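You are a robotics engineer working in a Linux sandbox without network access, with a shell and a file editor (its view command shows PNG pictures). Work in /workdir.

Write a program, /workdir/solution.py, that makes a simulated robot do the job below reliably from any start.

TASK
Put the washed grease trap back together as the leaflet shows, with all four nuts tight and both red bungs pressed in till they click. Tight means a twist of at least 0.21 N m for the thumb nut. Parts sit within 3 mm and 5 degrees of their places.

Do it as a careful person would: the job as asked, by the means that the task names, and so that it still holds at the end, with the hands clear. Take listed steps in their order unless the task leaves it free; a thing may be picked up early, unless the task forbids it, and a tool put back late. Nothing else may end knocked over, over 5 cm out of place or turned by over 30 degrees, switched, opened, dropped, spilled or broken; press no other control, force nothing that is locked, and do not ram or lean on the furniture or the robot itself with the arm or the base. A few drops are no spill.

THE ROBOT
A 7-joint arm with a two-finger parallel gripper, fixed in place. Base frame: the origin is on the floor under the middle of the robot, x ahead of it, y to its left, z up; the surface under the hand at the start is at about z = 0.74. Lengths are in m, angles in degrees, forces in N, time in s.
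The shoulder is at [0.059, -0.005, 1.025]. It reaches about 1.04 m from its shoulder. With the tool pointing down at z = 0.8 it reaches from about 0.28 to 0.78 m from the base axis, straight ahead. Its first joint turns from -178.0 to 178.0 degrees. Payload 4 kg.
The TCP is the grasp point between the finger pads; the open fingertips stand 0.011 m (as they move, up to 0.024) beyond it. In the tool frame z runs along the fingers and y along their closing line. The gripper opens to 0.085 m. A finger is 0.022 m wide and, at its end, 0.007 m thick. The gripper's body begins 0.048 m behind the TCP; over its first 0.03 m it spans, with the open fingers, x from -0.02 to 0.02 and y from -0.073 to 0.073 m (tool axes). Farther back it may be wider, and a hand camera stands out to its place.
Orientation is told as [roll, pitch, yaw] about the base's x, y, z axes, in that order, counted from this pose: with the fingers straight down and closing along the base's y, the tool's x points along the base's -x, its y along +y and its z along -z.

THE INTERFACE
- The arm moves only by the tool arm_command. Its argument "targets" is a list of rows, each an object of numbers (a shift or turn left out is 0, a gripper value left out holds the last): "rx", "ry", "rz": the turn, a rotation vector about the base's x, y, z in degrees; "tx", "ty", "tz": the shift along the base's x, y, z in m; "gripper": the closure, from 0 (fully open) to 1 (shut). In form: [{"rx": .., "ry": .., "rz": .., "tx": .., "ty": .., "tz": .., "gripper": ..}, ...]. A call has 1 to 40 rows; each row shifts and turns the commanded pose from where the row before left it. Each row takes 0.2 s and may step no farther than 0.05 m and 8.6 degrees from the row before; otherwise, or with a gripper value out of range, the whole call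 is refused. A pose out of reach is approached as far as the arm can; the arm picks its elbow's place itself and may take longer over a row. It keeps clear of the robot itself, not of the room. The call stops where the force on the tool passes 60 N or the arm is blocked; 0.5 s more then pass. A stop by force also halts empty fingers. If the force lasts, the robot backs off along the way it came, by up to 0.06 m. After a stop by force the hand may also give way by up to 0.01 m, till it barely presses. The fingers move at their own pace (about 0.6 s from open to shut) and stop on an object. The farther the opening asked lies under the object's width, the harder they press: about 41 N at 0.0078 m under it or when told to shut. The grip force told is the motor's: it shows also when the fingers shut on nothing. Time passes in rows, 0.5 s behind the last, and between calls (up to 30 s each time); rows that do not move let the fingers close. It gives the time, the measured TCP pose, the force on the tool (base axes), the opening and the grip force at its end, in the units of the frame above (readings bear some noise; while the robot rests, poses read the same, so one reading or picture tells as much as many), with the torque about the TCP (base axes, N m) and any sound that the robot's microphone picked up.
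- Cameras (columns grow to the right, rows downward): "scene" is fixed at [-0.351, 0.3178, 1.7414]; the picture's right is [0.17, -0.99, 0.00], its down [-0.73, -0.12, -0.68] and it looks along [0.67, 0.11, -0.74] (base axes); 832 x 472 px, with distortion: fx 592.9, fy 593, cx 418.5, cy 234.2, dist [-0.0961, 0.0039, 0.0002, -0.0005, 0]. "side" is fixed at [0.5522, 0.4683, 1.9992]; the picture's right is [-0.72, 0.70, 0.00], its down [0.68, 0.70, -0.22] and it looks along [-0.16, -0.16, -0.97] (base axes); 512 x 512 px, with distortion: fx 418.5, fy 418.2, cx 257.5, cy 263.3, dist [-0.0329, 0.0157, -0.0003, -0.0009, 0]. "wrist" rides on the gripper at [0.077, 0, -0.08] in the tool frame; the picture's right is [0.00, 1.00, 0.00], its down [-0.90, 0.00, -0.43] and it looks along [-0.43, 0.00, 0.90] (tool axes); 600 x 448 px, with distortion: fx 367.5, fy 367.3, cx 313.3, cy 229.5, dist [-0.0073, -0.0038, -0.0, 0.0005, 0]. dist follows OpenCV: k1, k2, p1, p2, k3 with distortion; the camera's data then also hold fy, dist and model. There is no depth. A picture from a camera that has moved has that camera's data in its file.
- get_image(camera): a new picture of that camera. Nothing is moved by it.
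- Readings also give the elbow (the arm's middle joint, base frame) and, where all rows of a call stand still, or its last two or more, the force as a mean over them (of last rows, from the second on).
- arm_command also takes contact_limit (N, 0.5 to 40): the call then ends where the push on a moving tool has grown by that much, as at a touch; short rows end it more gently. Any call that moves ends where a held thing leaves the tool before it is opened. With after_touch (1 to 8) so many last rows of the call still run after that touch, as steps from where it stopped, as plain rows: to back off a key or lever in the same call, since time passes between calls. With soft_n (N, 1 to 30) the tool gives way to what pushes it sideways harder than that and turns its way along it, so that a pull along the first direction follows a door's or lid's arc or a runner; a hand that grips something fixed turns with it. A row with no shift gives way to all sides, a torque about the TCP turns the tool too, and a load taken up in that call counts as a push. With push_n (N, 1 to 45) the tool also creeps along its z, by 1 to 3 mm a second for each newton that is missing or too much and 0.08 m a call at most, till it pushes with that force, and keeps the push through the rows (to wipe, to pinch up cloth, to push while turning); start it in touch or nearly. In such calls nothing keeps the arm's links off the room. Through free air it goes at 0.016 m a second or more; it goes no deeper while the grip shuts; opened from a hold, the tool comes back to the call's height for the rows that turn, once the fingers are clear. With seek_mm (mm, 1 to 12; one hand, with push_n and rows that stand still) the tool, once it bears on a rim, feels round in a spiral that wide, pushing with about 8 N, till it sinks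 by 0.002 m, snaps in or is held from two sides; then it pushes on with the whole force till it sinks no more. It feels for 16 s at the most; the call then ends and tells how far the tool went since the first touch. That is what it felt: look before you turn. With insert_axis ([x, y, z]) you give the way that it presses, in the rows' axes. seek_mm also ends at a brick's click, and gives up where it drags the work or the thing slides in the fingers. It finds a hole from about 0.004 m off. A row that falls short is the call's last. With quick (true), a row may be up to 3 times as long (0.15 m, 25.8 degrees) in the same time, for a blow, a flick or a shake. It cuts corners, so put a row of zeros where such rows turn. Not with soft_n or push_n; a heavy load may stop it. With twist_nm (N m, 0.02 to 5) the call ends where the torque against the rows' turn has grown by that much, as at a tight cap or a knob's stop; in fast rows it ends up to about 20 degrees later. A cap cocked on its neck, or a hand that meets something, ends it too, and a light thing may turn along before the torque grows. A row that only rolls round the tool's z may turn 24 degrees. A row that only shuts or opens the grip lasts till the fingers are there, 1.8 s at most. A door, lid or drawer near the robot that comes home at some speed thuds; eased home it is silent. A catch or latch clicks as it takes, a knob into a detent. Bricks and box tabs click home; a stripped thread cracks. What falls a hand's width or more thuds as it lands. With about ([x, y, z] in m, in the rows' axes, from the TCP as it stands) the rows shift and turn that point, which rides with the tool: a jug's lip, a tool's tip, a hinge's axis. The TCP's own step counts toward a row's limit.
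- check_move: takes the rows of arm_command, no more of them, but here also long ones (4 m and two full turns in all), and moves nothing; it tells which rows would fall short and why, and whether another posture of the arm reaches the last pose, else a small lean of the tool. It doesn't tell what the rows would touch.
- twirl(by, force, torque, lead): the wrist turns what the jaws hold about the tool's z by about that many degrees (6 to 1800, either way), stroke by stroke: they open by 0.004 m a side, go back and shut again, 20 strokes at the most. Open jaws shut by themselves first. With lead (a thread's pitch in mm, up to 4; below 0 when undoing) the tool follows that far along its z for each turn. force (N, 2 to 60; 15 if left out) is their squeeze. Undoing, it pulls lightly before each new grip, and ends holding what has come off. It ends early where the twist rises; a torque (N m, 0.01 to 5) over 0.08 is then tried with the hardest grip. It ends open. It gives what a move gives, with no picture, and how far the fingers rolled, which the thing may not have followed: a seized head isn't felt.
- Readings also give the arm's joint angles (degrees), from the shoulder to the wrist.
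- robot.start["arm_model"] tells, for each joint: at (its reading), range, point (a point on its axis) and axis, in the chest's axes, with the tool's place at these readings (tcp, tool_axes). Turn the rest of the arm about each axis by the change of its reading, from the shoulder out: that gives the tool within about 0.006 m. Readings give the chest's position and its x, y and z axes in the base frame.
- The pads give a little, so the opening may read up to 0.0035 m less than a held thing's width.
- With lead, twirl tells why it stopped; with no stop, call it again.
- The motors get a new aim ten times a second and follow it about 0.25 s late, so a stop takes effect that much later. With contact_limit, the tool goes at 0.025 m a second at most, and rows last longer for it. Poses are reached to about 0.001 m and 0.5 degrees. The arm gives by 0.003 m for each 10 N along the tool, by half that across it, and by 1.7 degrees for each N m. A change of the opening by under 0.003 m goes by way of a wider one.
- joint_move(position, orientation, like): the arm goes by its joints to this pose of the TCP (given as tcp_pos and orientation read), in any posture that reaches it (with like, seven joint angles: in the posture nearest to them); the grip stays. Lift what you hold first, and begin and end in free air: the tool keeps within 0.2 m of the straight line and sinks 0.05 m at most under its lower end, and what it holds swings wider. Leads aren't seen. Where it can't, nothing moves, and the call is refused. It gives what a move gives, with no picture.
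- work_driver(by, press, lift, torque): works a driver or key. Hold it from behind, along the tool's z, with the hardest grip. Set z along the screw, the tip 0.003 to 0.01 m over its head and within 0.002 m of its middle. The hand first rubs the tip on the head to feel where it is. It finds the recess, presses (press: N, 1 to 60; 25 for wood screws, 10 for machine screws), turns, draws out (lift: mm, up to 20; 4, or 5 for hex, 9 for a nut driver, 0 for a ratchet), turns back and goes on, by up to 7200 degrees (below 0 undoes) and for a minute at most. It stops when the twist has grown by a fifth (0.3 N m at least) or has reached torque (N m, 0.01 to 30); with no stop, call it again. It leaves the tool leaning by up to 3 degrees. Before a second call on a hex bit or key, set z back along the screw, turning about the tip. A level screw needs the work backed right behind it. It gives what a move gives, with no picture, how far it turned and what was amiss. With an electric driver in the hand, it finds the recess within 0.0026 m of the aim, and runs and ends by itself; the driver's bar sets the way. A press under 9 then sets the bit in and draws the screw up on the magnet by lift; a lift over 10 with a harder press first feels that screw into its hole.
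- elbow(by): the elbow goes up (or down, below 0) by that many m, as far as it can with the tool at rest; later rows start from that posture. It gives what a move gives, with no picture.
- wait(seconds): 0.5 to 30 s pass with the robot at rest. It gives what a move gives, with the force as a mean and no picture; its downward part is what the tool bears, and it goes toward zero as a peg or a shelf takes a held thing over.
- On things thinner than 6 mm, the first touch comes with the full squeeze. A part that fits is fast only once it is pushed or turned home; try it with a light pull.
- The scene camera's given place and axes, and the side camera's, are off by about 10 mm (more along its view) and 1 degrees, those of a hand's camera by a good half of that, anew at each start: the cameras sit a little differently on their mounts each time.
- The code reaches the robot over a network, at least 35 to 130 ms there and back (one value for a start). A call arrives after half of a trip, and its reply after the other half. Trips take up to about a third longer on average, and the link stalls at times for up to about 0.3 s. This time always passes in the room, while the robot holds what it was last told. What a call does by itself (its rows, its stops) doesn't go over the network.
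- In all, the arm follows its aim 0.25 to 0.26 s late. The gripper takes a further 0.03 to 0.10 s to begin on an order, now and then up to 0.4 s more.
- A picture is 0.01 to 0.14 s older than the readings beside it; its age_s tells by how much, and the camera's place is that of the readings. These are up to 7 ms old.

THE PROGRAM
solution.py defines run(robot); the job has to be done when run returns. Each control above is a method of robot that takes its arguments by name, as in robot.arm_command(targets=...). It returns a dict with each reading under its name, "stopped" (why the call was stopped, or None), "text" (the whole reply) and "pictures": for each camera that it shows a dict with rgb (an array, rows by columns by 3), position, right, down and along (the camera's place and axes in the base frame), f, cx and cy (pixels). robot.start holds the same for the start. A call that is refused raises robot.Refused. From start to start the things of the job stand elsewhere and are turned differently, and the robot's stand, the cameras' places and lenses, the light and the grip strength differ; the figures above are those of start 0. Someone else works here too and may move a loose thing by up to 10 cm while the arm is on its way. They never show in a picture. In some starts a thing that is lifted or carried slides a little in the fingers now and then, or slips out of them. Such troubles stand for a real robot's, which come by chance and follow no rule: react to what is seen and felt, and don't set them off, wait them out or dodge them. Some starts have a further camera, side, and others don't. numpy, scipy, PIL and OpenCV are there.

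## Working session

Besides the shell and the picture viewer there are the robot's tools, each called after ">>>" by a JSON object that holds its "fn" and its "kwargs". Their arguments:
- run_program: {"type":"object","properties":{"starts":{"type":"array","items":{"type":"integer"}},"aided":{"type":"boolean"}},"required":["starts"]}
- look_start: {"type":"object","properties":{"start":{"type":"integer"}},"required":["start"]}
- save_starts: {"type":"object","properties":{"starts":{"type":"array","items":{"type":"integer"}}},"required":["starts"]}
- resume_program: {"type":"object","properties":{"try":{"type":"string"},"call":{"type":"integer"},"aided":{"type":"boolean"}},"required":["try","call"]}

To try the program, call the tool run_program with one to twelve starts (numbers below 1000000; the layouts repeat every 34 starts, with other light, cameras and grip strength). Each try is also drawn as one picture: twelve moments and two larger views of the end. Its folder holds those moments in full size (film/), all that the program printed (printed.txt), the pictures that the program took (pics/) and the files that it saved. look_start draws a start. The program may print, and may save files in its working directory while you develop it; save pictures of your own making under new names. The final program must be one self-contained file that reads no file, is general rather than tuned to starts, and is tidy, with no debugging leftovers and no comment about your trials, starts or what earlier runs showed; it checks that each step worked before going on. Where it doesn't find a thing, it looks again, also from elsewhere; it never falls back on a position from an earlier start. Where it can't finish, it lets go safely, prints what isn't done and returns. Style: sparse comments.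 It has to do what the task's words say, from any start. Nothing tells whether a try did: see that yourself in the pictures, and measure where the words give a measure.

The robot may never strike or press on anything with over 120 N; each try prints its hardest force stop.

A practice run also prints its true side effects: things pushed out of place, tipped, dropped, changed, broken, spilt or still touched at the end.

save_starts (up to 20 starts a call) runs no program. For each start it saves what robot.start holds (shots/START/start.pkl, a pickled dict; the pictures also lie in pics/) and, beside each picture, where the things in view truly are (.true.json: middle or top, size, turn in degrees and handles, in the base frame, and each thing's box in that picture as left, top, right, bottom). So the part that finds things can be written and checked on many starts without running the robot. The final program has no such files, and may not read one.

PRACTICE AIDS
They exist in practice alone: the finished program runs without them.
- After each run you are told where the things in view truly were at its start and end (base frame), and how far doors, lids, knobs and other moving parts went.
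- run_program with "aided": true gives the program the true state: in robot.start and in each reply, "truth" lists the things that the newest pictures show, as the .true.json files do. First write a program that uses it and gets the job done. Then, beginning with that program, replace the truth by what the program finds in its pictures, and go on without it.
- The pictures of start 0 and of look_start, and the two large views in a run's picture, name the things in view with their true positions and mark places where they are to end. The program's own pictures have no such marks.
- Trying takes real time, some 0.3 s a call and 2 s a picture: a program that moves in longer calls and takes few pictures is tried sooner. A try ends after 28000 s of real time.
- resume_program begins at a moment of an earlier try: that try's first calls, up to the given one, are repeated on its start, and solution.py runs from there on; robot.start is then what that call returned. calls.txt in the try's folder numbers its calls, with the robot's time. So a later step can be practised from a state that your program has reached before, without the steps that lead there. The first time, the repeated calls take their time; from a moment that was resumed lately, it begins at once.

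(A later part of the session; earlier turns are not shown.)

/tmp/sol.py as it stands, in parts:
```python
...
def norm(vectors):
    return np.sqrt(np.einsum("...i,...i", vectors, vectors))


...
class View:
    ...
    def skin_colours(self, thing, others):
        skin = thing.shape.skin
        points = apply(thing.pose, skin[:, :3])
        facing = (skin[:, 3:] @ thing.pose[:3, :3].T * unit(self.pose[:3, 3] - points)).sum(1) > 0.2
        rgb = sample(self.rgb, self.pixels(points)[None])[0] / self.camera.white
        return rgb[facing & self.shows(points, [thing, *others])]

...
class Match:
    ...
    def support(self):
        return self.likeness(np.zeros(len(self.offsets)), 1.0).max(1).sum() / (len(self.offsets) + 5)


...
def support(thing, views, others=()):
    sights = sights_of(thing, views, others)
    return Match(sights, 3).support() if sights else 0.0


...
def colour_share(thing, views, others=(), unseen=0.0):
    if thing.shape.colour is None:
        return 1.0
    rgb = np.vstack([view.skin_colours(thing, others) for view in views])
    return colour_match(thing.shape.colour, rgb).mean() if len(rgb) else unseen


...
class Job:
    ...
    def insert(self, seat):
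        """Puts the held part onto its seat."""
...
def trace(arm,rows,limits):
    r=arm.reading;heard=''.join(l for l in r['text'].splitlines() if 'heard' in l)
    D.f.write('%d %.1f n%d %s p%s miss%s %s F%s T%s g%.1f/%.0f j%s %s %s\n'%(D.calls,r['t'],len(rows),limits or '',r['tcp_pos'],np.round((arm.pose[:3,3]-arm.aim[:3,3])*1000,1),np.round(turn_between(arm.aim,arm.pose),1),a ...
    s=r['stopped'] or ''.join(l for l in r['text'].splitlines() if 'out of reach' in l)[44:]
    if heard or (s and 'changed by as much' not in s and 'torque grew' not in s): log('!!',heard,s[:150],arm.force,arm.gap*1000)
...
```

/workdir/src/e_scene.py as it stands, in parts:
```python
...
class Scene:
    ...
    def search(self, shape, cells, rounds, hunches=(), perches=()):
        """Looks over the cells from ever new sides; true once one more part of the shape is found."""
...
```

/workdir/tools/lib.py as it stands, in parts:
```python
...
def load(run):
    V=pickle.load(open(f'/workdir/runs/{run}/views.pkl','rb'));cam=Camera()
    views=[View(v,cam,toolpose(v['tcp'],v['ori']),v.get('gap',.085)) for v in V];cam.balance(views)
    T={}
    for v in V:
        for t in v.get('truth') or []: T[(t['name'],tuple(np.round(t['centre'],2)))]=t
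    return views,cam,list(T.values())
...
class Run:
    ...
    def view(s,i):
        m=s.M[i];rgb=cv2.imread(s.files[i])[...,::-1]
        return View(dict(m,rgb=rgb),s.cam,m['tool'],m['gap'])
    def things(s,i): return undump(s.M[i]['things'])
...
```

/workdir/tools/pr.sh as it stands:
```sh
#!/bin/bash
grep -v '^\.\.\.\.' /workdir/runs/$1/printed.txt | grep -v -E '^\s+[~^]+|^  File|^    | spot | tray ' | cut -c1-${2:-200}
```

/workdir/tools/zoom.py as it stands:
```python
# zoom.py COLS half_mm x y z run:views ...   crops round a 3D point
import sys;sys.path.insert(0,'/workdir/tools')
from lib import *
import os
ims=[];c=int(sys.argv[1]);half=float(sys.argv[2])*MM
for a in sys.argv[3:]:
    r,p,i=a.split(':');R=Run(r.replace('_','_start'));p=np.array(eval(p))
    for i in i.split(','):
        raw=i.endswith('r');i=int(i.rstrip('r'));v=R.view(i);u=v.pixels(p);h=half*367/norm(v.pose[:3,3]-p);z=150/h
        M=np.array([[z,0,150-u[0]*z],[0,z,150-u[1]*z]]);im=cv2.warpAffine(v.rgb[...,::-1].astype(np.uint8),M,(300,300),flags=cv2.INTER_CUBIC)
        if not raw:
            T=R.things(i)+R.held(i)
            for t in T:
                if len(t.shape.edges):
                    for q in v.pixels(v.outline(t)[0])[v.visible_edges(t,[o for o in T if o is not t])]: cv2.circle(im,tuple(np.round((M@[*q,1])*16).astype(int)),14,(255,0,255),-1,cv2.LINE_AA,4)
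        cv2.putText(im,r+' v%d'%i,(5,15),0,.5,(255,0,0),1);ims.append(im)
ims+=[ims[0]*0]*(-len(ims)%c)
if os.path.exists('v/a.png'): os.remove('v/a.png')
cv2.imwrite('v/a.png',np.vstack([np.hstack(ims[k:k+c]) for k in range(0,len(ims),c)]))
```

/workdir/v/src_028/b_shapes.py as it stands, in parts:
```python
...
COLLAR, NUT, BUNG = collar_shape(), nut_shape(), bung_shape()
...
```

View /workdir/runs/029_start40/film.png

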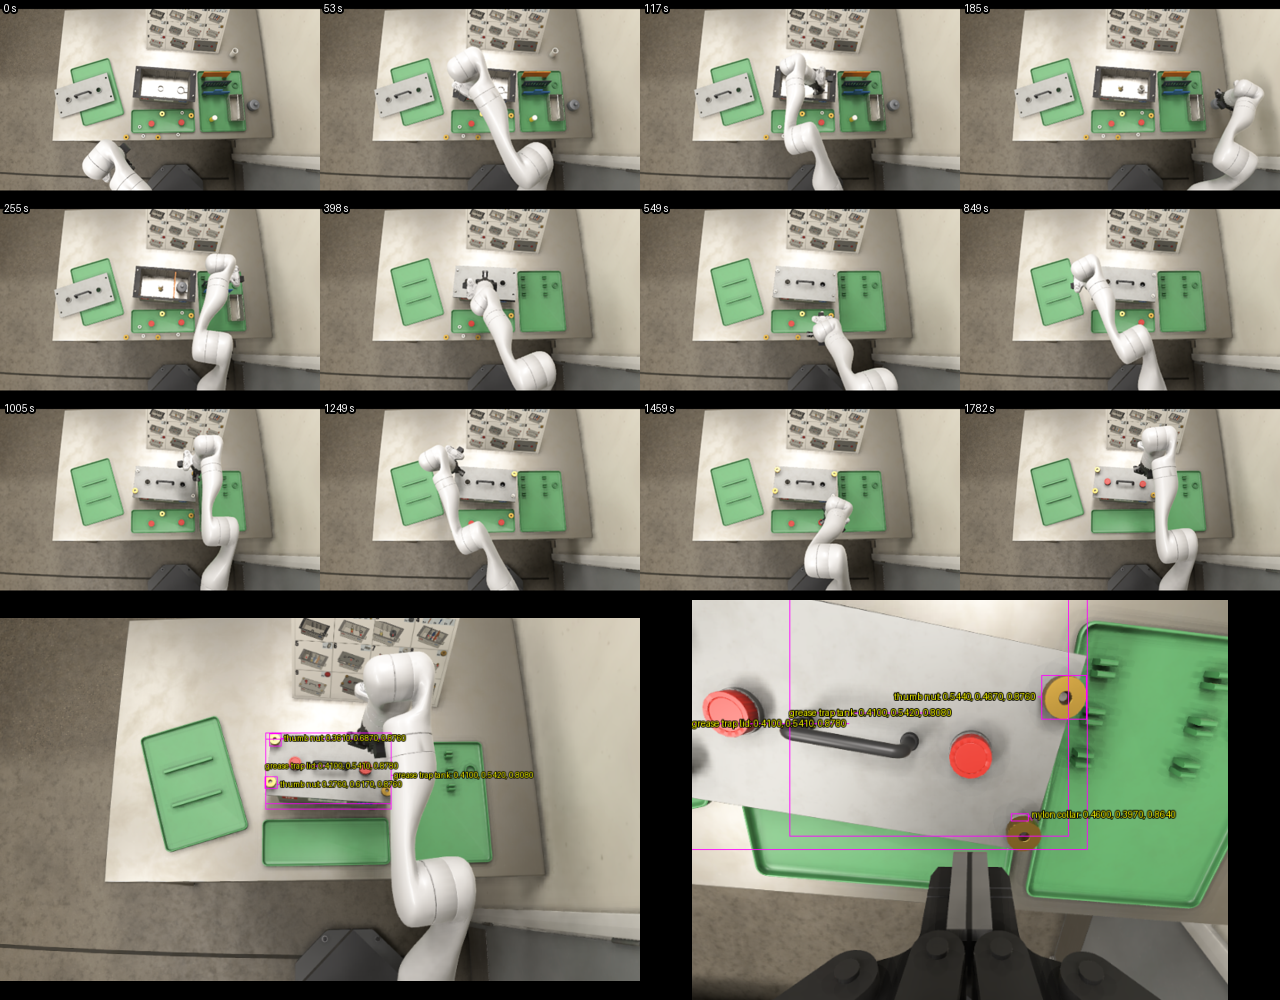

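```bash
cd /workdir; grep -H "robot's body" runs/*/trace.txt | sed -E 's/miss.*j\[/j[/; s/runs.//; s/; the commanded.*//' | cut -c1-200 | head -30; for r in 029_start40 021_start25 021_start9 017_start5; do python3 -c "
import json;d=json.load(open('runs/$r/pics/000_scene.json'));print('$r',d['position'],d['along'])"; done; python3 - <<'E'
import glob,re,numpy as np
A=[]
for d in sorted(glob.glob('/workdir/runs/02[0149]_start*')):
    for l in open(d+'/trace.txt'):
        m=re.search(r' j\[([-\d ]+)\]',l)
        if m:
            j=list(map(int,m.group(1).split()))
            if j[0]>88: A.append((d[-11:],int(l.split()[0]),j,'body' in l))
print(len(A))
for a in A:
    if a[1]<20 and a[2][0]>91: print(a)
E
```

```text
017_start5/trace.txt:1 2.2 n3  p[0.0778, 0.3682, 1.127] j[ 68   8 -23  83   3  89  89]  stopped in row 3: the arm was blocked (arm near the robot's body)
021_start25/trace.txt:9 19.4 n36  p[0.1163, 0.4162, 1.1892] j[ 98  16  24  62  -6 103 -21]  stopped in row 22: the arm was blocked (arm near the robot's body)
021_start9/trace.txt:413 1011.7 n25  p[0.2146, 0.326, 1.0508] j[  96   21   26   86   10   91 -132]  stopped in row 19: the arm was blocked (arm near the robot's body)
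029_start40/trace.txt:1 1.3 n4  p[0.0333, 0.426, 1.0973] j[92 16 -2 79  1 86 86]  stopped in row 4: the arm was blocked (forearm on the robot's body)
029_start40/trace.txt:8 17.6 n35  p[0.0916, 0.4185, 1.1896] j[ 97  16  17  62  -5 103 -12]  stopped in row 20: the arm was blocked (forearm on the robot's body)
029_start40 [0.1546, 0.3387, 1.956] [0.1592, 0.1579, -0.9745]
021_start25 [-0.3736, 0.9537, 1.487] [0.6774, -0.4202, -0.6037]
021_start9 [-0.4775, 0.5758, 1.4707] [0.8374, -0.0662, -0.5426]
017_start5 [-0.1689, 1.0803, 1.4857] [0.4844, -0.5643, -0.6685]
834
('020_start15', 8, [98, 16, 35, 63, -10, 103, -111], False)
('020_start15', 17, [104, 7, 16, 112, 45, 54, -93], False)
('020_start15', 19, [101, -13, 38, 133, 46, 16, -46], False)
('020_start17', 16, [96, 15, 24, 102, 39, 49, -82], False)
('020_start19', 8, [93, 17, 39, 62, -11, 104, -109], False)
('020_start24', 8, [94, 16, 35, 63, -10, 104, -111], False)
('020_start24', 17, [97, 17, 26, 100, 36, 48, -80], False)
('/020_start6', 1, [97, 10, -4, 89, 1, 81, 80], False)
('/020_start9', 8, [93, 16, 30, 62, -8, 103, -112], False)
('021_start21', 1, [92, 21, -3, 62, 1, 98, 86], False)
('021_start21', 8, [94, 16, 30, 63, -8, 103, -112], False)
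('021_start25', 1, [105, 9, 10, 83, -2, 88, 84], False)
('021_start25', 9, [98, 16, 24, 62, -6, 103, -21], True)
('021_start25', 10, [98, 16, 24, 62, -6, 103, -21], False)
('021_start27', 8, [98, 16, 32, 62, -9, 103, -112], False)
('021_start30', 16, [94, 20, 26, 96, 33, 47, -76], False)
('021_start32', 8, [95, 16, 24, 62, -7, 103, -114], False)
('021_start33', 8, [93, 16, 18, 62, -5, 103, -115], False)
('021_start33', 16, [100, 17, 27, 100, 36, 48, -79], False)
('/021_start6', 1, [97, 10, -4, 89, 1, 81, 80], False)
('/021_start9', 8, [93, 16, 30, 63, -8, 103, -112], False)
('024_start68', 8, [95, 17, 34, 62, -9, 104, -111], False)
('024_start72', 8, [97, 16, 20, 62, -5, 103, -115], False)
('024_start72', 16, [102, 17, 29, 100, 35, 47, -79], False)
('024_start78', 1, [92, 24, -1, 57, 0, 99, 87], False)
('024_start86', 16, [92, 21, 27, 95, 32, 47, -74], False)
('024_start90', 16, [92, 24, 23, 90, 32, 48, -73], False)
('029_start40', 1, [92, 16, -2, 79, 1, 86, 86], True)
('029_start40', 8, [97, 16, 17, 62, -5, 103, -12], True)
('029_start40', 9, [97, 16, 17, 62, -5, 103, -12], False)
('029_start40', 19, [93, 19, 15, 95, 38, 50, -80], False)
('029_start47', 16, [94, 22, 30, 94, 30, 46, -73], False)
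('029_start48', 8, [95, 17, 39, 63, -11, 103, -110], False)
('029_start48', 17, [94, 17, 27, 100, 36, 48, -79], False)
('029_start51', 8, [96, 16, 27, 62, -8, 103, -113], False)
```

```bash
cd /workdir; export OMP_NUM_THREADS=1 OPENBLAS_NUM_THREADS=1; python3 tools/zoom.py 4 28 029_48:0.272,0.331,0.758:127,127r,129,129r,133,133r,134,134r; cat src/c_vision.py
```

```text
# ---------------------------------------------------------------- the hand's outline (tool axes)

def tip_length(gap):
    return np.interp(gap, [0.0, 0.017, 0.030, 0.042, 0.064, 0.085], [0.024, 0.024, 0.0235, 0.0223, 0.018, 0.011])


def finger_outline(gap):
    """Cross-sections of one finger from tip to knuckle: half width, inner y, outer y and z."""
    half, tip = gap / 2, tip_length(gap)
    return [(0.011, half, half + 0.0075, tip), (0.011, half, half + 0.009, tip - 0.012),
            (0.014, half, half + 0.015, tip - 0.02), (0.014, half, half + 0.02, tip - 0.037),
            (0.02, half, half + 0.032, tip - 0.047), (0.02, 0.01, 0.07, -0.062)]


# ---------------------------------------------------------------- pictures

CUBE = grid(*[(-1, 1)] * 3)


def ramp(value, none, full):
    return np.clip((value - none) / (full - none), 0, 1)


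def colour_match(name, rgb):
    hue, vivid, bright = cv2.cvtColor(rgb[None].astype(np.float32), cv2.COLOR_RGB2HSV)[0].T

    def tint(middle, width, least):
        return ramp(np.abs(wrap(hue - middle)), width + 8, width) * ramp(vivid, least / 2, least)

    plain = ramp(vivid, 0.32, 0.2)
    return {"red": tint(0, 12, 0.24), "orange": tint(26, 9, 0.5),
            "brass": np.maximum(tint(48, 16, 0.2), 0.8 * ramp(bright, 235, 250) * (hue > 40) * (hue < 300)),
            "yellow": tint(52, 14, 0.5), "blue": tint(210, 22, 0.4), "black": ramp(bright, 90, 60),
            "dark": ramp(bright, 170, 130) * plain, "pale": ramp(bright, 70, 110) * plain, "grey": plain,
            "green": tint(125, 35, 0.2), "slate": ramp(bright, 235, 205) * plain}[name]


class Camera:
    """How the hand camera differs from its data sheet."""

    def __init__(self):
        self.offset = np.eye(4)
        self.white = np.ones(3)

    def balance(self, views):
        rgb = np.vstack([view.rgb[::8, ::8].reshape(-1, 3) for view in views])
        rgb = rgb[(rgb.min(1) > 0.65 * rgb.max(1)) & (rgb.min(1) > 80) & (rgb.max(1) < 225)]
        self.white = np.median(rgb / rgb.mean(1, keepdims=True), axis=0)


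class View:
    def __init__(self, picture, camera, tool, gap):
        self.lens = np.array([[picture["f"], 0, picture["cx"]],
                              [0, picture.get("fy", picture["f"]), picture["cy"]], [0, 0, 1]])
        rgb = np.asarray(picture["rgb"], np.float32)
        self.size = rgb.shape[1::-1]
        maps = cv2.initUndistortRectifyMap(self.lens, np.asarray(picture.get("dist", np.zeros(5)), float), None,
                                           self.lens, self.size, cv2.CV_32FC1)
        rgb = cv2.remap(rgb, *maps, cv2.INTER_CUBIC, borderMode=cv2.BORDER_REPLICATE)
        self.rgb = cv2.GaussianBlur(rgb, (0, 0), 0.6).clip(0, 255)
        self.given = shift(picture["position"])
        axes = np.c_[picture["right"], picture["down"], picture["along"]]
        self.given[:3, :3] = Rotation.from_matrix(axes).as_matrix()
        self.camera, self.tool, self.gap = camera, tool, gap
        self.mask_fingers()

    @property
    def pose(self):
        return self.given @ self.camera.offset

    def pixels(self, points):
        rays = apply(inverse(self.pose), points) @ self.lens.T
        return rays[..., :2] / np.maximum(rays[..., 2:], 1e-3)

    def mask_fingers(self, margin=4):
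        free = np.pad(np.ones((self.size[1] - 2, self.size[0] - 2), np.uint8), 1)
        sections = [grid((-x, x), (inner, outer), [z]) for x, inner, outer, z in finger_outline(self.gap)]
        for side, pair in itertools.product((-1, 1), zip(sections, sections[1:])):
            corners = self.pixels(apply(self.tool, np.vstack(pair) * (1, side, 1)))
            cv2.fillConvexPoly(free, cv2.convexHull(corners.round().astype(np.int32)), 0)
        self.free = cv2.erode(free, np.ones((2 * margin + 1,) * 2))

    def shows(self, points, things):
        seen = sample(self.free, self.pixels(points)[None], cv2.INTER_NEAREST)[0] > 0
        for thing in things:
            if seen.any() and len(thing.shape.solids):
                seen[seen] = ~thing.hides(points[seen], self.pose[:3, 3])
        return seen

    def unhidden(self, things, height):
        """The part of the picture in which the things do not hide the level at a height."""
        free, back = self.free.copy(), inverse(self.pose)
        for thing in things:
            for solid in thing.shape.solids[thing.spans()[1] > height + MM]:
                corners = np.maximum(apply(thing.pose, solid[:3] + CUBE * solid[3:6]), (-9, -9, height))
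                if apply(back, corners)[:, 2].min() > 0.02:
                    cv2.fillConvexPoly(free, cv2.convexHull(self.pixels(corners).round().astype(np.int32)), 0)
        return free

    def outline(self, thing):
        """Edge points and tangents of a thing as seen from here, and which of them face the camera."""
        edges, axes = thing.shape.edges, thing.pose[:3, :3]
        sight = unit(apply(inverse(thing.pose), self.pose[:3, 3]) - edges[:, :3])
        points = edges[:, :3] + edges[:, 12:] * unit(np.cross(edges[:, 3:6], sight))
        facing = np.maximum((edges[:, 6:9] * sight).sum(1), (edges[:, 9:12] * sight).sum(1)) >= 0
        return apply(thing.pose, points), edges[:, 3:6] @ axes.T, facing

    def visible_edges(self, thing, others):
        points, _, facing = self.outline(thing)
        return facing & self.shows(points, [thing, *others])

    def skin_colours(self, thing, others):
        skin = thing.shape.skin
        points = apply(thing.pose, skin[:, :3])
        facing = (skin[:, 3:] @ thing.pose[:3, :3].T * unit(self.pose[:3, 3] - points)).sum(1) > 0.2
        rgb = sample(self.rgb, self.pixels(points)[None])[0] / self.camera.white
        return rgb[facing & self.shows(points, [thing, *others])]

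    def edges(self):
        """For each of twelve directions, the pixels that lie on an edge running about that way."""
        dx, dy, xx, yy, xy = gradients(np.log(self.rgb + 60))
        edges = cv2.Canny(np.int16(dx * 100), np.int16(dy * 100), 40, 90, L2gradient=True) * self.free > 0
        normal = np.degrees(np.arctan2(2 * xy, xx - yy)) / 2
        return np.array([edges & (np.abs(wrap(normal + 90 - angle, 180)) < 20) for angle in range(0, 180, 15)])

    def edge_distances(self):
        return np.array([cv2.distanceTransform(np.uint8(~layer), cv2.DIST_L2, 3) for layer in self.edges])

    def misses(self, thing, others, shifts):
        """For each shift of a thing, how far its visible outline is from like edges, in metres."""
        chosen = self.visible_edges(thing, others)
        points, tangents, _ = (column[chosen] for column in self.outline(thing))
        pixels, moves = self.pixels(points), self.pixels(thing.middle + shifts) - self.pixels(thing.middle)
        layers = np.round(heading((self.pixels(points + tangents * 1e-4) - pixels).T) / 15).astype(int) % 12
        columns, rows = np.clip(pixels[:, None] + moves + 0.5, 0, np.subtract(self.size, 1)).astype(int).T
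        return self.edge_distances[layers, rows, columns] * norm(self.pose[:3, 3] - thing.middle) / self.lens[0, 0]

    def flatten(self, image, plane, size):
        """The image as it would lie on a plane whose pose is scaled to one unit per pixel."""
        homography = self.lens @ (inverse(self.pose) @ plane)[:3, [0, 1, 3]]
        return cv2.warpPerspective(image, homography, size, flags=cv2.INTER_LINEAR | cv2.WARP_INVERSE_MAP)


def widened(image, width):
    return cv2.dilate(image, np.ones((width, width)))


def gradients(image):
    """The slopes of a colour image, and their products summed over the colours."""
    dx, dy = cv2.Scharr(image, -1, 1, 0), cv2.Scharr(image, -1, 0, 1)
    return dx, dy, *(cv2.transform(a * b, np.ones((1, 3))) for a, b in ((dx, dx), (dy, dy), (dx, dy)))


def sample(image, pixels, method=cv2.INTER_LINEAR):
    return cv2.remap(image, np.clip(pixels, -9, 9999).astype(np.float32), None, method)


# ---------------------------------------------------------------- fitting shapes to edges

class Match:
    """The edges that pictures show across a thing's outline, and how the outline moves with pose and camera."""

    def __init__(self, sights, reach):
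        parts = [self.across(*sight, reach) for sight in sights]
        self.offsets, self.strengths, self.by_pose, self.by_camera, self.slack = map(np.concatenate, zip(*parts))

    @staticmethod
    def across(thing, view, chosen, reach):
        points, tangents, _ = view.outline(thing)
        points, tangents, camera = points[chosen], tangents[chosen], view.pose
        pixels = view.pixels(points)
        along = unit(view.pixels(points + tangents * 1e-4) - pixels)
        normal = along[:, ::-1] * (-1, 1)
        steps = np.arange(-reach - 1, reach + 1.1, 0.5)
        path = pixels[:, None] + normal[:, None] * steps[:, None]
        left, middle, right = (sample(view.rgb, path + along[:, None] * d, cv2.INTER_CUBIC) for d in (-1.2, 0, 1.2))
        mean = (left + middle + right) / 3
        slope = norm(mean[:, 2:] - mean[:, :-2])
        before, here, after = slope[:, :-2], slope[:, 1:-1], slope[:, 2:]
        peak = (here > before) & (here >= after) & (here > norm(right - left)[:, 2:-2] * 0.8)
        peak &= sample(view.free, path[:, 2:-2], cv2.INTER_NEAREST) > 0
        offsets = steps[2:-2] + peak * 0.25 * (before - after) / np.minimum(before - 2 * here + after, -1e-6)
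        strengths = peak * here ** 2 / (here ** 2 + (3 + 0.025 * mean[:, 2:-2].mean(2)) ** 2)

        local = apply(inverse(camera), points)
        scale = view.lens[0, 0] / local[:, 2:]
        pull = scale * np.c_[normal, -(normal * local[:, :2]).sum(1) / local[:, 2]]
        world = pull @ camera[:3, :3].T
        by_pose = np.c_[world, np.radians(np.cross(points, world))]
        by_camera = -np.c_[pull, np.radians(np.cross(local, pull))]
        return offsets, strengths, by_pose, by_camera, np.maximum(0.7, scale * 0.4 * MM)

    def likeness(self, moved, blur):
        misses = self.offsets - moved[:, None]
        return self.strengths * np.exp(-0.5 * (misses / np.maximum(blur, self.slack)) ** 2)

    def solve(self, slopes, prior, blurs):
        """The step, in units of the prior's spread, that lays the outline on the edges."""
        step = np.zeros(len(prior))
        for blur in blurs:
            likeness = self.likeness(slopes @ step, blur)
            total = likeness.sum(1) + 1e-9
            weights = 0.3 * total / (total + 0.15) / np.maximum(blur, self.slack[:, 0]) ** 2
            targets = (likeness * self.offsets).sum(1) / total
            step = np.linalg.solve((slopes.T * weights) @ slopes + np.eye(len(step)),
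                                   slopes.T @ (weights * targets) - prior)
        return step

    def support(self):
        return self.likeness(np.zeros(len(self.offsets)), 1.0).max(1).sum() / (len(self.offsets) + 5)


def freedom(point, shifts, turns=(0, 0, 0), axes=np.eye(3)):
    """Likely motions of a thing (mm along and degrees about axes through a point), as twists in columns."""
    moves = [np.r_[axis * size * MM, 0, 0, 0] for axis, size in zip(axes.T, shifts) if size]
    moves += [np.r_[np.cross(point, np.radians(axis * size)), axis * size] for axis, size in zip(axes.T, turns) if size]
    return np.array(moves).T


def twisted(pose, twist):
    place = pose[:3, 3]
    return shift(twist[:3] + np.cross(np.radians(twist[3:]), place)) @ swing(place, twist[3:]) @ pose


def sights_of(thing, views, others):
    sights = [(thing, view, view.visible_edges(thing, others)) for view in views]
    return [sight for sight in sights if sight[2].sum() >= 8]


def fit(thing, views, moves, others=(), reaches=(5, 3)):
    """Returns a copy of the thing moved onto the edges in the views, and the share of its outline that they show."""
    thing = Thing(thing.shape, thing.pose)
    sights = sights_of(thing, views, others)
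    if not sights:
        return thing, 0.0
    gone = np.zeros(moves.shape[1])
    for reach in reaches:
        match = Match(sights, reach)
        step = match.solve(match.by_pose @ moves, gone, reach * np.array([0.5, 0.4, 0.3, 0.3, 0.2, 0.2]))
        thing.pose = twisted(thing.pose, moves @ step)
        gone += step
    return thing, Match(sights, 3).support()


def support(thing, views, others=()):
    sights = sights_of(thing, views, others)
    return Match(sights, 3).support() if sights else 0.0


def traced(thing, view):
    """A shape made of those edges of the thing that the view shows, just where it shows them."""
    shape = Shape("trace")
    for sight in sights_of(thing, [view], ()):
        points, tangents, _ = (column[sight[2]] for column in view.outline(thing))
        match = Match([sight], 3)
        likeness, pull = match.likeness(np.zeros(len(points)), 1.5), match.by_pose[:, :3]
        offsets = np.take_along_axis(match.offsets, likeness.argmax(1)[:, None], 1)
        points = apply(inverse(thing.pose), points + pull * offsets / norm(pull)[:, None] ** 2)
        clear = likeness.max(1) > 0.4
        shape.add_edges(points[clear] / MM, tangents[clear] @ thing.pose[:3, :3], 0 * Z, 0 * Z)
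    return shape


def colour_share(thing, views, others=(), unseen=0.0):
    if thing.shape.colour is None:
        return 1.0
    rgb = np.vstack([view.skin_colours(thing, others) for view in views])
    return colour_match(thing.shape.colour, rgb).mean() if len(rgb) else unseen


def calibrate(tank, views):
    """Fits the tank's pose and the camera's seat on the hand to the tank's and the open fingertips' edges."""
    camera, blend = views[0].camera, copy.copy(views[0])
    blend.rgb, blend.free = np.mean([view.rgb for view in views], axis=0), np.ones_like(blend.free)
    tips = (Thing(FINGERTIPS, blend.tool), blend, np.full(len(FINGERTIPS.edges), True))
    tank = Thing(tank.shape, tank.pose)
    moves = freedom(tank.place, (10, 10, 0.3), (0, 0, 3))
    spread = np.array([5 * MM, 5 * MM, 7 * MM, 0.7, 0.7, 0.7])
    gone = np.zeros(10)
    for reach in (24, 16, 10, 6, 6, 4, 3, 3):
        sights = sights_of(tank, views, ())
        if not sights:
            return tank, 0.0
        match = Match(sights + [tips] * (reach < 10), reach)
        match.by_pose[sum(sight[2].sum() for sight in sights):] = 0
        slopes = np.c_[match.by_pose @ moves, match.by_camera * spread]
        step = match.solve(slopes, gone, reach * np.array([0.5, 0.5, 0.4, 0.4, 0.3, 0.3, 0.25, 0.2]))
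        tank.pose = twisted(tank.pose, moves @ step[:4])
        camera.offset = camera.offset @ shift((step[4:] * spread)[:3]) @ turn((step[4:] * spread)[3:])
        gone += step
    return tank, support(tank, views)


# ---------------------------------------------------------------- searching for shapes

class Sweep:
    """Searches a patch of the table for outlines that all views agree on at one height."""

    def __init__(self, views, patch, half, cell=1.5 * MM, coarse=1, screens=()):
        self.views, self.cell, self.coarse, self.screens, self.fields = views, cell, coarse, screens, {}
        self.corner = patch @ shift((-half[0], -half[1], 0))
        self.size = tuple(int(2 * h / cell / coarse) * coarse for h in half)

    def plane(self, height):
        return self.corner @ shift(Z * height) @ np.diag([self.cell, self.cell, 1, 1])

    def strays(self, shape, height):
        """Spots where the views show edges on a shape's colour that no screen accounts for, each with its weight."""
        plane, total, count = self.plane(height), 0.0, 0.7
        width = int(shape.extent / self.cell / 2) * 2 + 3
        for view in self.views:
            free = view.unhidden(self.screens, plane[2, 3])
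            tint = colour_match(shape.colour, view.rgb.reshape(-1, 3) / view.camera.white).reshape(free.shape)
            fresh = cv2.erode(free, np.ones((9, 9))) * widened(np.uint8(tint > 0.6), 3)
            layers = [view.flatten(widened(layer * fresh, 3), plane, self.size) for layer in view.edges[::2]]
            share = np.mean([widened(layer, width) for layer in layers], axis=0)
            total, count = total + share, count + np.maximum(share, view.flatten(free, plane, self.size))
        weight = cv2.blur(total / count, (width, width))
        return [(apply(plane, (column, row, 0)), weight[row, column]) for row, column in peaks(weight, 2 * width + 1)]

    def field(self, height):
        """Edge directions as doubled angles, so that both polarities add up and clutter cancels."""
        key = round(height / MM)
        if key not in self.fields:
            plane = self.plane(height)
            total, count = np.zeros((*self.size[::-1], 2), np.float32), np.float32(0.7)
            for view in self.views:
                flat = view.flatten(np.log(view.rgb + 60), plane, self.size)
                free = view.flatten(view.unhidden(self.screens, plane[2, 3]), plane, self.size)
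                _, _, xx, yy, xy = gradients(flat)
                weight = free / (xx + yy + 1.0)
                total += cv2.merge([(xx - yy) * weight, 2 * xy * weight])
                count = count + free
            field = total / count[..., None]
            if self.coarse > 1:
                field = cv2.GaussianBlur(field, (0, 0), 0.8 * self.coarse)[::self.coarse, ::self.coarse]
            self.fields[key] = cv2.split(field)
        return self.fields[key]

    def response(self, level, points, tangents, radius):
        spots, cells = points + radius * (1 + 1j), np.arange(2 * radius + 1)
        columns, rows = (ramp(np.abs(cells - values[:, None]), 1, 0) for values in (spots.real, spots.imag))
        kernel = (rows.T * -tangents ** 2) @ columns
        return sum(cv2.filter2D(layer, -1, part.astype(np.float32), borderType=cv2.BORDER_CONSTANT)
                   for layer, part in zip(self.field(level), (kernel.real, kernel.imag)))

    def best(self, shape, lift, count, yaws=None):
        """The likeliest poses of a shape that stands so high over the patch, at any of the yaws."""
        edges, cell, period = shape.edges, self.cell * self.coarse, shape.period
        edges = edges[(np.abs(edges[:, 2] - shape.level) < 3 * MM) & (np.abs(edges[:, 5]) < 0.3)]
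        points, tangents = edges[:, :2] @ (1, 1j) / cell, edges[:, 3:5] @ (1, 1j)
        radius = int(np.abs(points).max()) + 2
        if yaws is None:
            yaws = np.arange(0, period, period / 2 / radius) if period else [0]
        top, top_yaw = -1, 0
        for yaw in yaws:
            spin = np.exp(1j * np.radians(yaw))
            score = self.response(shape.level + lift, points * spin, tangents * spin, radius) / len(points)
            top, top_yaw = np.maximum(top, score), np.where(score > top, yaw, top_yaw)
        return [self.corner @ stand(column * cell, row * cell, lift, top_yaw[row, column])
                for row, column in peaks(top, 7)[:count]]

    def find(self, shape, lifts, others, count=1, yaws=None):
        poses = [pose for lift in lifts for pose in self.best(shape, lift, 5 + 2 * count, yaws)]
        return sift(shape, poses, self.views, others)[:count]


def peaks(score, apart):
    rows, columns = np.nonzero((score >= widened(score, apart)) & (score > 0.05))
    return np.c_[rows, columns][np.argsort(-score[rows, columns])]


def sift(shape, poses, views, others, weight=lambda thing: 1.0):
    """The distinct things that rough poses settle on, each with the trust it earns, the best first."""
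    found, kept = [], []
    for thing in (Thing(shape, pose) for pose in poses):
        vacant = all(other.distance(thing.middle) > 0 for other in others if other.shape not in (TANK, *TRAYS))
        if (vacant or shape in TRAYS) and colour_share(thing, views, others) > 0.25:
            for reaches in ((10, 6, 4), (5, 3)) if 5 < slant(thing.pose) < 175 and not shape.period else [(5, 3)]:
                thing, _ = fit(thing, views, leeway(thing), others, reaches)
            found.append((thing, trust(thing, views, others) * weight(thing)))
    for thing, score in sorted(found, key=second, reverse=True):
        if all(norm(thing.middle - other.middle) > 0.016 for other, _ in kept):
            kept.append((thing, score))
    return kept


def tumbles(shape, views, spot, others):
    """The likeliest poses of a round part that lies anyhow near a spot."""
    step, found = shape.extent / 16 + 0.8 * MM, []
    shifts = grid(*[np.arange(-8, 9) * step] * 2, (0, 4 * MM))
    for angle in range(0, 181, 15):
        for yaw in np.linspace(0, 360, int(24 * np.sin(np.radians(angle))) + 1, endpoint=False):
            thing = Thing(shape, stand(*spot, yaw) @ resting(shape, angle))
            near = ramp(np.hstack([view.misses(thing, others, shifts) for view in views]), 1.5 * step, 0)
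            scores = near.sum(1) / (near.shape[1] + 20)
            found.append((scores.max(), shift(shifts[scores.argmax()]) @ thing.pose))
    return [pose for _, pose in sorted(found[1:-1], key=first)[-12:] + [found[0], found[-1]]]


def leeway(thing, size=1.0):
    rock = {LID: (2, 2), ORANGE: (0, 2), BLUE: (0, 2), BLACK: (0, 2)}.get(thing.shape, (0, 0))
    pivot, turns = (thing.middle, (8, 8, 8)) if 5 < slant(thing.pose) < 175 else (thing.place, (*rock, 2))
    turns = np.multiply(turns, (1, 1, bool(thing.shape.period)))
    return size * np.array([*freedom(pivot, (3, 3, 2)).T, *freedom(pivot, (), turns, thing.pose[:3, :3]).T]).T


def trust(thing, views, others=()):
    return support(thing, views, others) * (0.4 + 0.6 * colour_share(thing, views, others))
```

View /workdir/v/a.png

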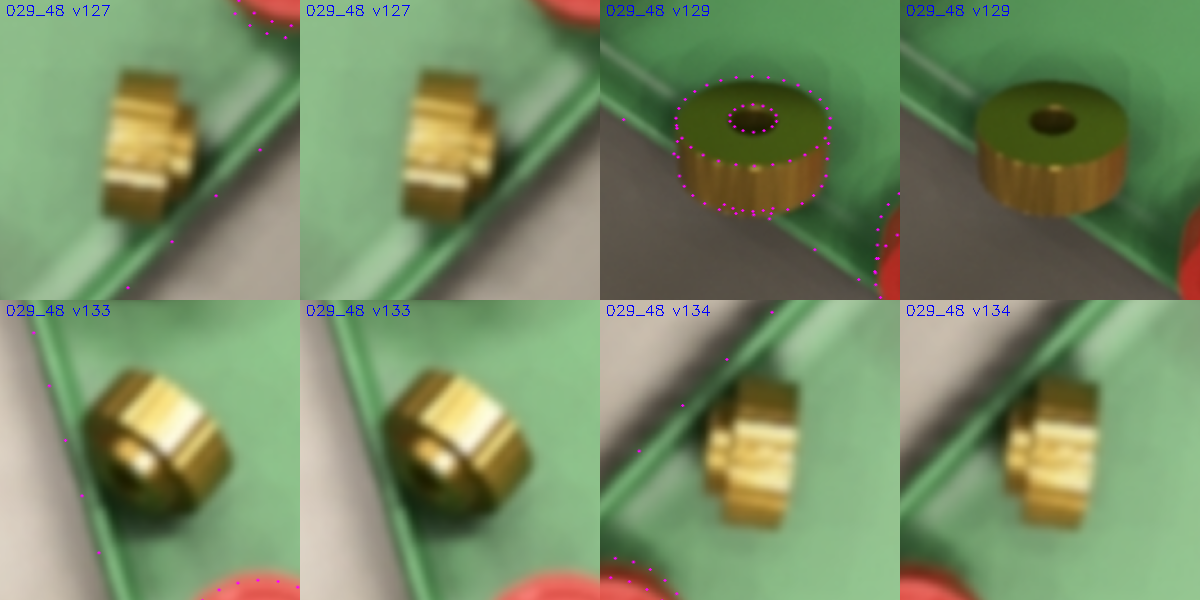

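```bash
cd /workdir; export OMP_NUM_THREADS=1 OPENBLAS_NUM_THREADS=1; grep -n -A14 "def nut_shape" src/b_shapes.py; grep -n "NUT *=\|NUT," src/b_shapes.py; cat > /tmp/n.py <<'E'
import sys;sys.path.insert(0,'/workdir/tools')
from lib import *
R=Run('029_start48');T=R.things(129);n=min((t for t in T if t.shape is NUT),key=lambda t:norm(t.middle-[.272,.331,.758]));O=[t for t in T if t is not n]
for i in (125,126,127,128,129,130,131,132,133,134,162):
    v=R.view(i);c=v.skin_colours(n,O);h=cv2.cvtColor(c[None].astype(np.float32),cv2.COLOR_RGB2HSV)[0] if len(c) else np.zeros((1,3))
    print(i,'%.2f %.2f'%(support(n,[v],O),colour_share(n,[v],O)),len(c),np.percentile(h[:,0],[10,50,90]).round(),np.percentile(h[:,1],[10,50,90]).round(2),np.percentile(h[:,2],[10,50,90]).round())
E
python3 /tmp/n.py
```

```text
201:def nut_shape():
202-    shape = Shape("nut", 15, 0, "brass")
203-    shape.drum(14, 4, 15, painted=False)
204-    shape.drum(8.5, 0, 4, painted=False, ends=[-1])
205-    shape.paint(circle(8) * 14 + Z * 10, circle(8))
206-    for radius, z, face in ((4.3, 15, Z), (4.3, 0, -Z)):
207-        shape.ring(radius, z, face, hole=True)
208-    shape.disc(9.5, 15)
209-    shape.disc(11, 4, -Z)
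210-    return shape
211-
212-
213-def bung_shape():
214-    shape = Shape("bung", 21, 0, "red")
215-    shape.drum(16, 8.8, 21)
282:COLLAR, NUT, BUNG = collar_shape(), nut_shape(), bung_shape()
125 0.48 1.00 3 [41. 47. 48.] [0.38 0.62 0.66] [112. 125. 193.]
126 0.53 0.75 4 [46. 55. 83.] [0.41 0.51 0.65] [ 81. 112. 179.]
127 0.51 0.75 4 [48. 56. 77.] [0.31 0.43 0.53] [ 88. 130. 193.]
128 0.53 0.67 3 [46. 47. 68.] [0.27 0.55 0.62] [100. 178. 213.]
129 0.56 0.20 15 [40. 81. 82.] [0.7  0.76 0.78] [63. 83. 96.]
130 0.57 0.20 15 [ 44.  91. 105.] [0.44 0.54 0.61] [ 92.  94. 132.]
131 0.50 1.00 3 [47. 48. 49.] [0.41 0.53 0.6 ] [121. 147. 190.]
132 0.50 1.00 3 [46. 46. 50.] [0.39 0.54 0.62] [108. 140. 181.]
133 0.51 0.81 12 [47. 56. 73.] [0.45 0.67 0.76] [ 46.  76. 127.]
134 0.57 0.66 4 [52. 61. 73.] [0.28 0.37 0.46] [ 94. 150. 199.]
162 0.41 0.51 12 [41. 63. 95.] [0.53 0.61 0.85] [ 55.  66. 130.]
```

```bash
cd /workdir; tools/pr.sh 029_start43 | awk '$1>=100 && $1<=250' | cut -c1-170 | head -50; tools/pr.sh 029_start40 | awk '$1>=290 && $1<=362' | cut -c1-170 | head -40; tools/pr.sh 029_start47 | awk '$1>=280 && $1<=322' | cut -c1-170 | head -20
```

```text
100 v29 188s refine orange baffle [0.443 1.21 -0.3] 0.501 0.812 <err 0.2 0.6 0.4 t1>
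102 v30 190s refine orange baffle [0.075 0.042 -0.003] 0.437 0.773 <err 0.2 0.6 0.4 t1>
104 v31 192s refine orange baffle [0.268 0.162 -0.007] 0.235 0.794 <err 0.3 0.6 0.4 t1>
107 v32 194s grip 3.9 18.4 46 <err 0.2 0.5 0.4 t1>
111 v33 202s in hand [-6.34 -3.67 -2.05] 4.56 0.622 0.755 <err -0.6 -0.4 7.7 t1>
111 v33 202s SLID <err -3.7 -2.0 5.5 t1>
111 v33 202s track [-0.156 -0.579] 0.63 0.862 0.714
115 v34 206s in hand [0.037 -0.073 -0.003] 0.177 0.837 0.837 <err -4.9 -2.8 4.7 t5>
115 v34 206s caught at 108 108 [0.000 -0.6 1.6] <err -4.9 -2.8 4.7 t5>
177 v34 280s NOTE fault it does not go in <err -4.8 -3.1 5.1 t6>
180 v35 287s in hand [-0.042 0.049 -0.012] 0.738 0.794 0.794 <err -3.4 4.6 4.5 t6>
184 v36 292s in hand [-0.434 -0.462 0.006] 0.302 0.831 0.831 <err -2.7 4.4 4.8 t5>
184 v36 292s caught at 10.3 10.4 [-0.3 0.8 0.1] <err -2.7 4.4 4.8 t5>
211 v36 323s pecked in [0.000 0.000 0.000] [0.007 0.007 1.5]
214 v36 328s find again orange baffle
218 v38 332s likeliest orange baffle 2 0.848 [0.727 0.257 0.796] 0.013 <err 0.3 1.2 1.3 t2>
218 v38 332s chosen 11.5 tilt -16 [0.000 3.52 108] 22 [0.727 0.257 0.796] 0.013
220 v39 335s refine orange baffle [0.681 0.865 -0.858] 0.548 0.779 <err 0.6 1.7 0.4 t2>
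222 v40 337s refine orange baffle [1.48 1.54 0.043] 1.8 0.759 <err 1.3 2.4 0.4 t2>
224 v41 340s refine orange baffle [1.77 1.85 0.053] 3.28 0.81 <err 2.2 3.4 0.4 t2>
227 v42 342s grip 4.1 18.3 29 <err 0.9 2.1 0.4 t0>
231 v43 349s in hand [-0.007 0.034 0.003] 0.322 0.734 0.734 <err -0.2 -1.0 0.5 t0>
231 v43 349s track [-0.26 -0.44] 0.514 0.872 0.774
240 v44 361s in hand [0.123 -0.069 0.007] 0.221 0.658 0.658 <err -0.3 -1.0 0.8 t1>
240 v44 361s caught at 51.4 51.6 [-1.3 -0.7 0.9] <err -0.3 -1.0 0.8 t1>
242 v45 363s in hand [0.121 -0.1 0.004] 0.221 0.718 0.718 <err -0.7 -0.5 1.1 t0>
242 v45 363s caught at 28.7 28.9 [-2.3 -2.6 0.7] <err -0.7 -0.5 1.1 t0>
243 v45 365s seated -0.127 [-0.7 -0.4 0.6] <err -0.8 -0.3 0.3 t0>
246 v46 368s track [-0.271 -0.3] 0.47 0.869 0.771
246 v46 368s CHECK orange baffle [-0.599 1.38 0.028] 0.291 0.755 <err -0.7 0.4 0.4 t0>
246 v46 368s ===== blue baffle
246 v46 368s chosen 8.72 tilt -16 [0.000 3.99 114] 22 [0.658 0.19 0.796] 0.632
248 v47 372s refine blue baffle [1.54 2.24 -0.286] 0.832 0.668 <err -0.5 0.5 0.4 t0>
250 v48 374s refine blue baffle [-0.042 -0.033 -0.001] 0.897 0.659 <err -0.6 0.5 0.4 t0>
294 v72 491s seated -0.100 [0.1 -0.1 0.9] <err -0.2 -0.0 -0.2 t0>
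297 v73 494s track [0.063 0.345] 0.612 0.731 0.639
297 v73 494s CHECK collar [-0.273 -0.368 -0.039] 0.000 0.641 <err -0.0 -0.3 0.9 t0>
297 v73 494s ===== collar
297 v73 494s chosen 16.8 tilt 0 [6 0.000 25.3] 35.5 [0.282 0.317 0.745] 0.000
299 v74 505s refine collar [-0.159 0.435 -0.447] 0.000 0.812 <err -0.1 -0.3 0.9 t0>
301 v75 508s refine collar [-0.047 -0.108 0.000] 0.000 0.756 <err -0.2 -0.4 0.9 t0>
303 v76 510s refine collar [-0.044 -0.009 0.000] 0.000 0.697 <err -0.2 -0.4 0.9 t0>
305 v77 511s grip 17.8 29.6 28 <err 0.5 -0.1 -0.1 t0>
307 v77 514s NOTE fault it cannot be put in place the way it is held <err -0.4 0.0 0.3 t0>
310 v78 518s in hand [-0.039 -0.031 0.037] 0.305 0.759 0.759 <err 0.5 -0.1 0.9 t0>
317 v78 529s find again collar
321 v80 536s likeliest collar 2 0.869 [0.282 0.317 0.744] 0.3 <err 0.8 0.0 0.3 t0>
321 v80 536s examine [0.282 0.317 0.744]
323 v81 538s likeliest collar 2 0.871 [0.282 0.317 0.745] 0.3 <err 0.7 0.0 0.6 t0>
323 v81 538s chosen 16.3 tilt 0 [6 0.000 25.3] 35.5 [0.282 0.317 0.745] 0.3
325 v82 549s refine collar [-0.093 0.18 0.325] 0.3 0.805 <err 0.6 0.2 1.0 t0>
327 v83 552s refine collar [-0.052 -0.144 0.000] 0.3 0.729 <err 0.6 0.1 1.0 t0>
329 v84 554s refine collar [-0.037 -0.002 0.000] 0.3 0.708 <err 0.5 0.1 1.0 t0>
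332 v85 557s grip 18 26.4 25 <err -0.3 -0.1 -0.0 t0>
336 v86 562s in hand [-0.012 0.013 -0.003] 0.144 0.625 0.625 <err -0.4 -0.1 0.4 t0>
336 v86 562s track [0.375 0.537] 0.777 0.809 0.591
336 v86 562s mark [-0.946 0.981 0.000] 0.79
338 v86 567s seated -0.245 [-0.6 -1.7 1.6] <err -0.4 -0.6 -0.3 t0>
341 v87 570s track [-0.003 0.597] 0.836 0.749 0.588
341 v87 570s CHECK collar [0.213 -0.229 -0.078] 0.000 0.8 <err -0.4 -0.8 0.8 t0>
341 v87 570s ===== collar
341 v87 570s chosen 46.5 tilt 8 [-7.92 0.000 26.6] 35.5 [0.382 0.382 0.749] 0.000
343 v88 606s refine collar [-0.679 0.205 0.236] 0.000 0.761 <err 0.1 0.3 0.9 t0>
344 v88 608s find again collar
348 v90 613s likeliest collar 2 0.918 [0.382 0.382 0.748] 0.000 <err 0.5 0.2 -0.1 t0>
348 v90 613s examine [0.382 0.382 0.748]
348 v90 613s likeliest collar 2 0.874 [0.382 0.382 0.749] 0.000 <err 0.5 0.0 1.2 t0>
348 v90 613s NOTE chosen DRAG 45.7 [-20.3 -8.42 0.000] [0.382 0.382 0.749] 0.000
359 v90 667s find again collar
282 v70 446s seated -0.100 [-1.1 -0.5 0.000] <err -0.3 -0.2 0.8 t0>
285 v71 449s track [-0.147 -0.080] 0.28 0.675 0.681
285 v71 449s CHECK collar [-0.317 0.241 -0.038] 0.000 0.771 <err -0.9 -0.4 0.8 t0>
285 v71 449s ===== collar
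285 v71 449s chosen 9.18 tilt 0 [0.000 0.000 25.3] 35.5 [0.36 0.255 0.748] 0.000
287 v72 454s refine collar [0.32 -0.486 0.763] 0.000 0.82 <err -0.3 0.0 0.9 t0>
289 v73 456s refine collar [-0.121 -0.029 0.000] 0.000 0.818 <err -0.4 0.0 0.9 t0>
291 v74 458s refine collar [0.082 -0.045 0.000] 0.000 0.77 <err -0.3 -0.0 0.9 t0>
294 v75 461s grip 17.7 31.4 32 <err -0.3 -0.0 -0.1 t0>
296 v75 463s NOTE fault it cannot be put in place the way it is held <err -0.1 -0.2 0.3 t0>
299 v76 467s in hand [0.025 0.065 -0.019] 0.097 0.749 0.749 <err -0.2 -0.6 -0.0 t0>
307 v76 479s find again collar
311 v78 485s likeliest collar 2 0.807 [0.361 0.254 0.749] 0.100 <err -0.5 0.3 1.3 t0>
311 v78 485s examine [0.361 0.254 0.749]
311 v78 485s likeliest collar 2 0.821 [0.36 0.254 0.749] 5.85 <err -0.9 0.2 1.3 t0>
311 v78 485s chosen 12.2 tilt 0 [-3 0.000 25.3] 35.5 [0.392 0.287 0.749] 0.000
313 v79 494s refine collar [0.222 0.167 0.17] 0.000 0.773 <err -0.6 0.9 0.9 t0>
315 v80 496s refine collar [0.001 0.062 0.000] 0.000 0.771 <err -0.6 1.0 0.9 t0>
317 v81 498s refine collar [0.100 -0.026 0.000] 0.000 0.725 <err -0.5 0.9 0.9 t0>
319 v82 500s grip 17.7 32.8 37 <err -0.1 0.8 -0.1 t0>
```

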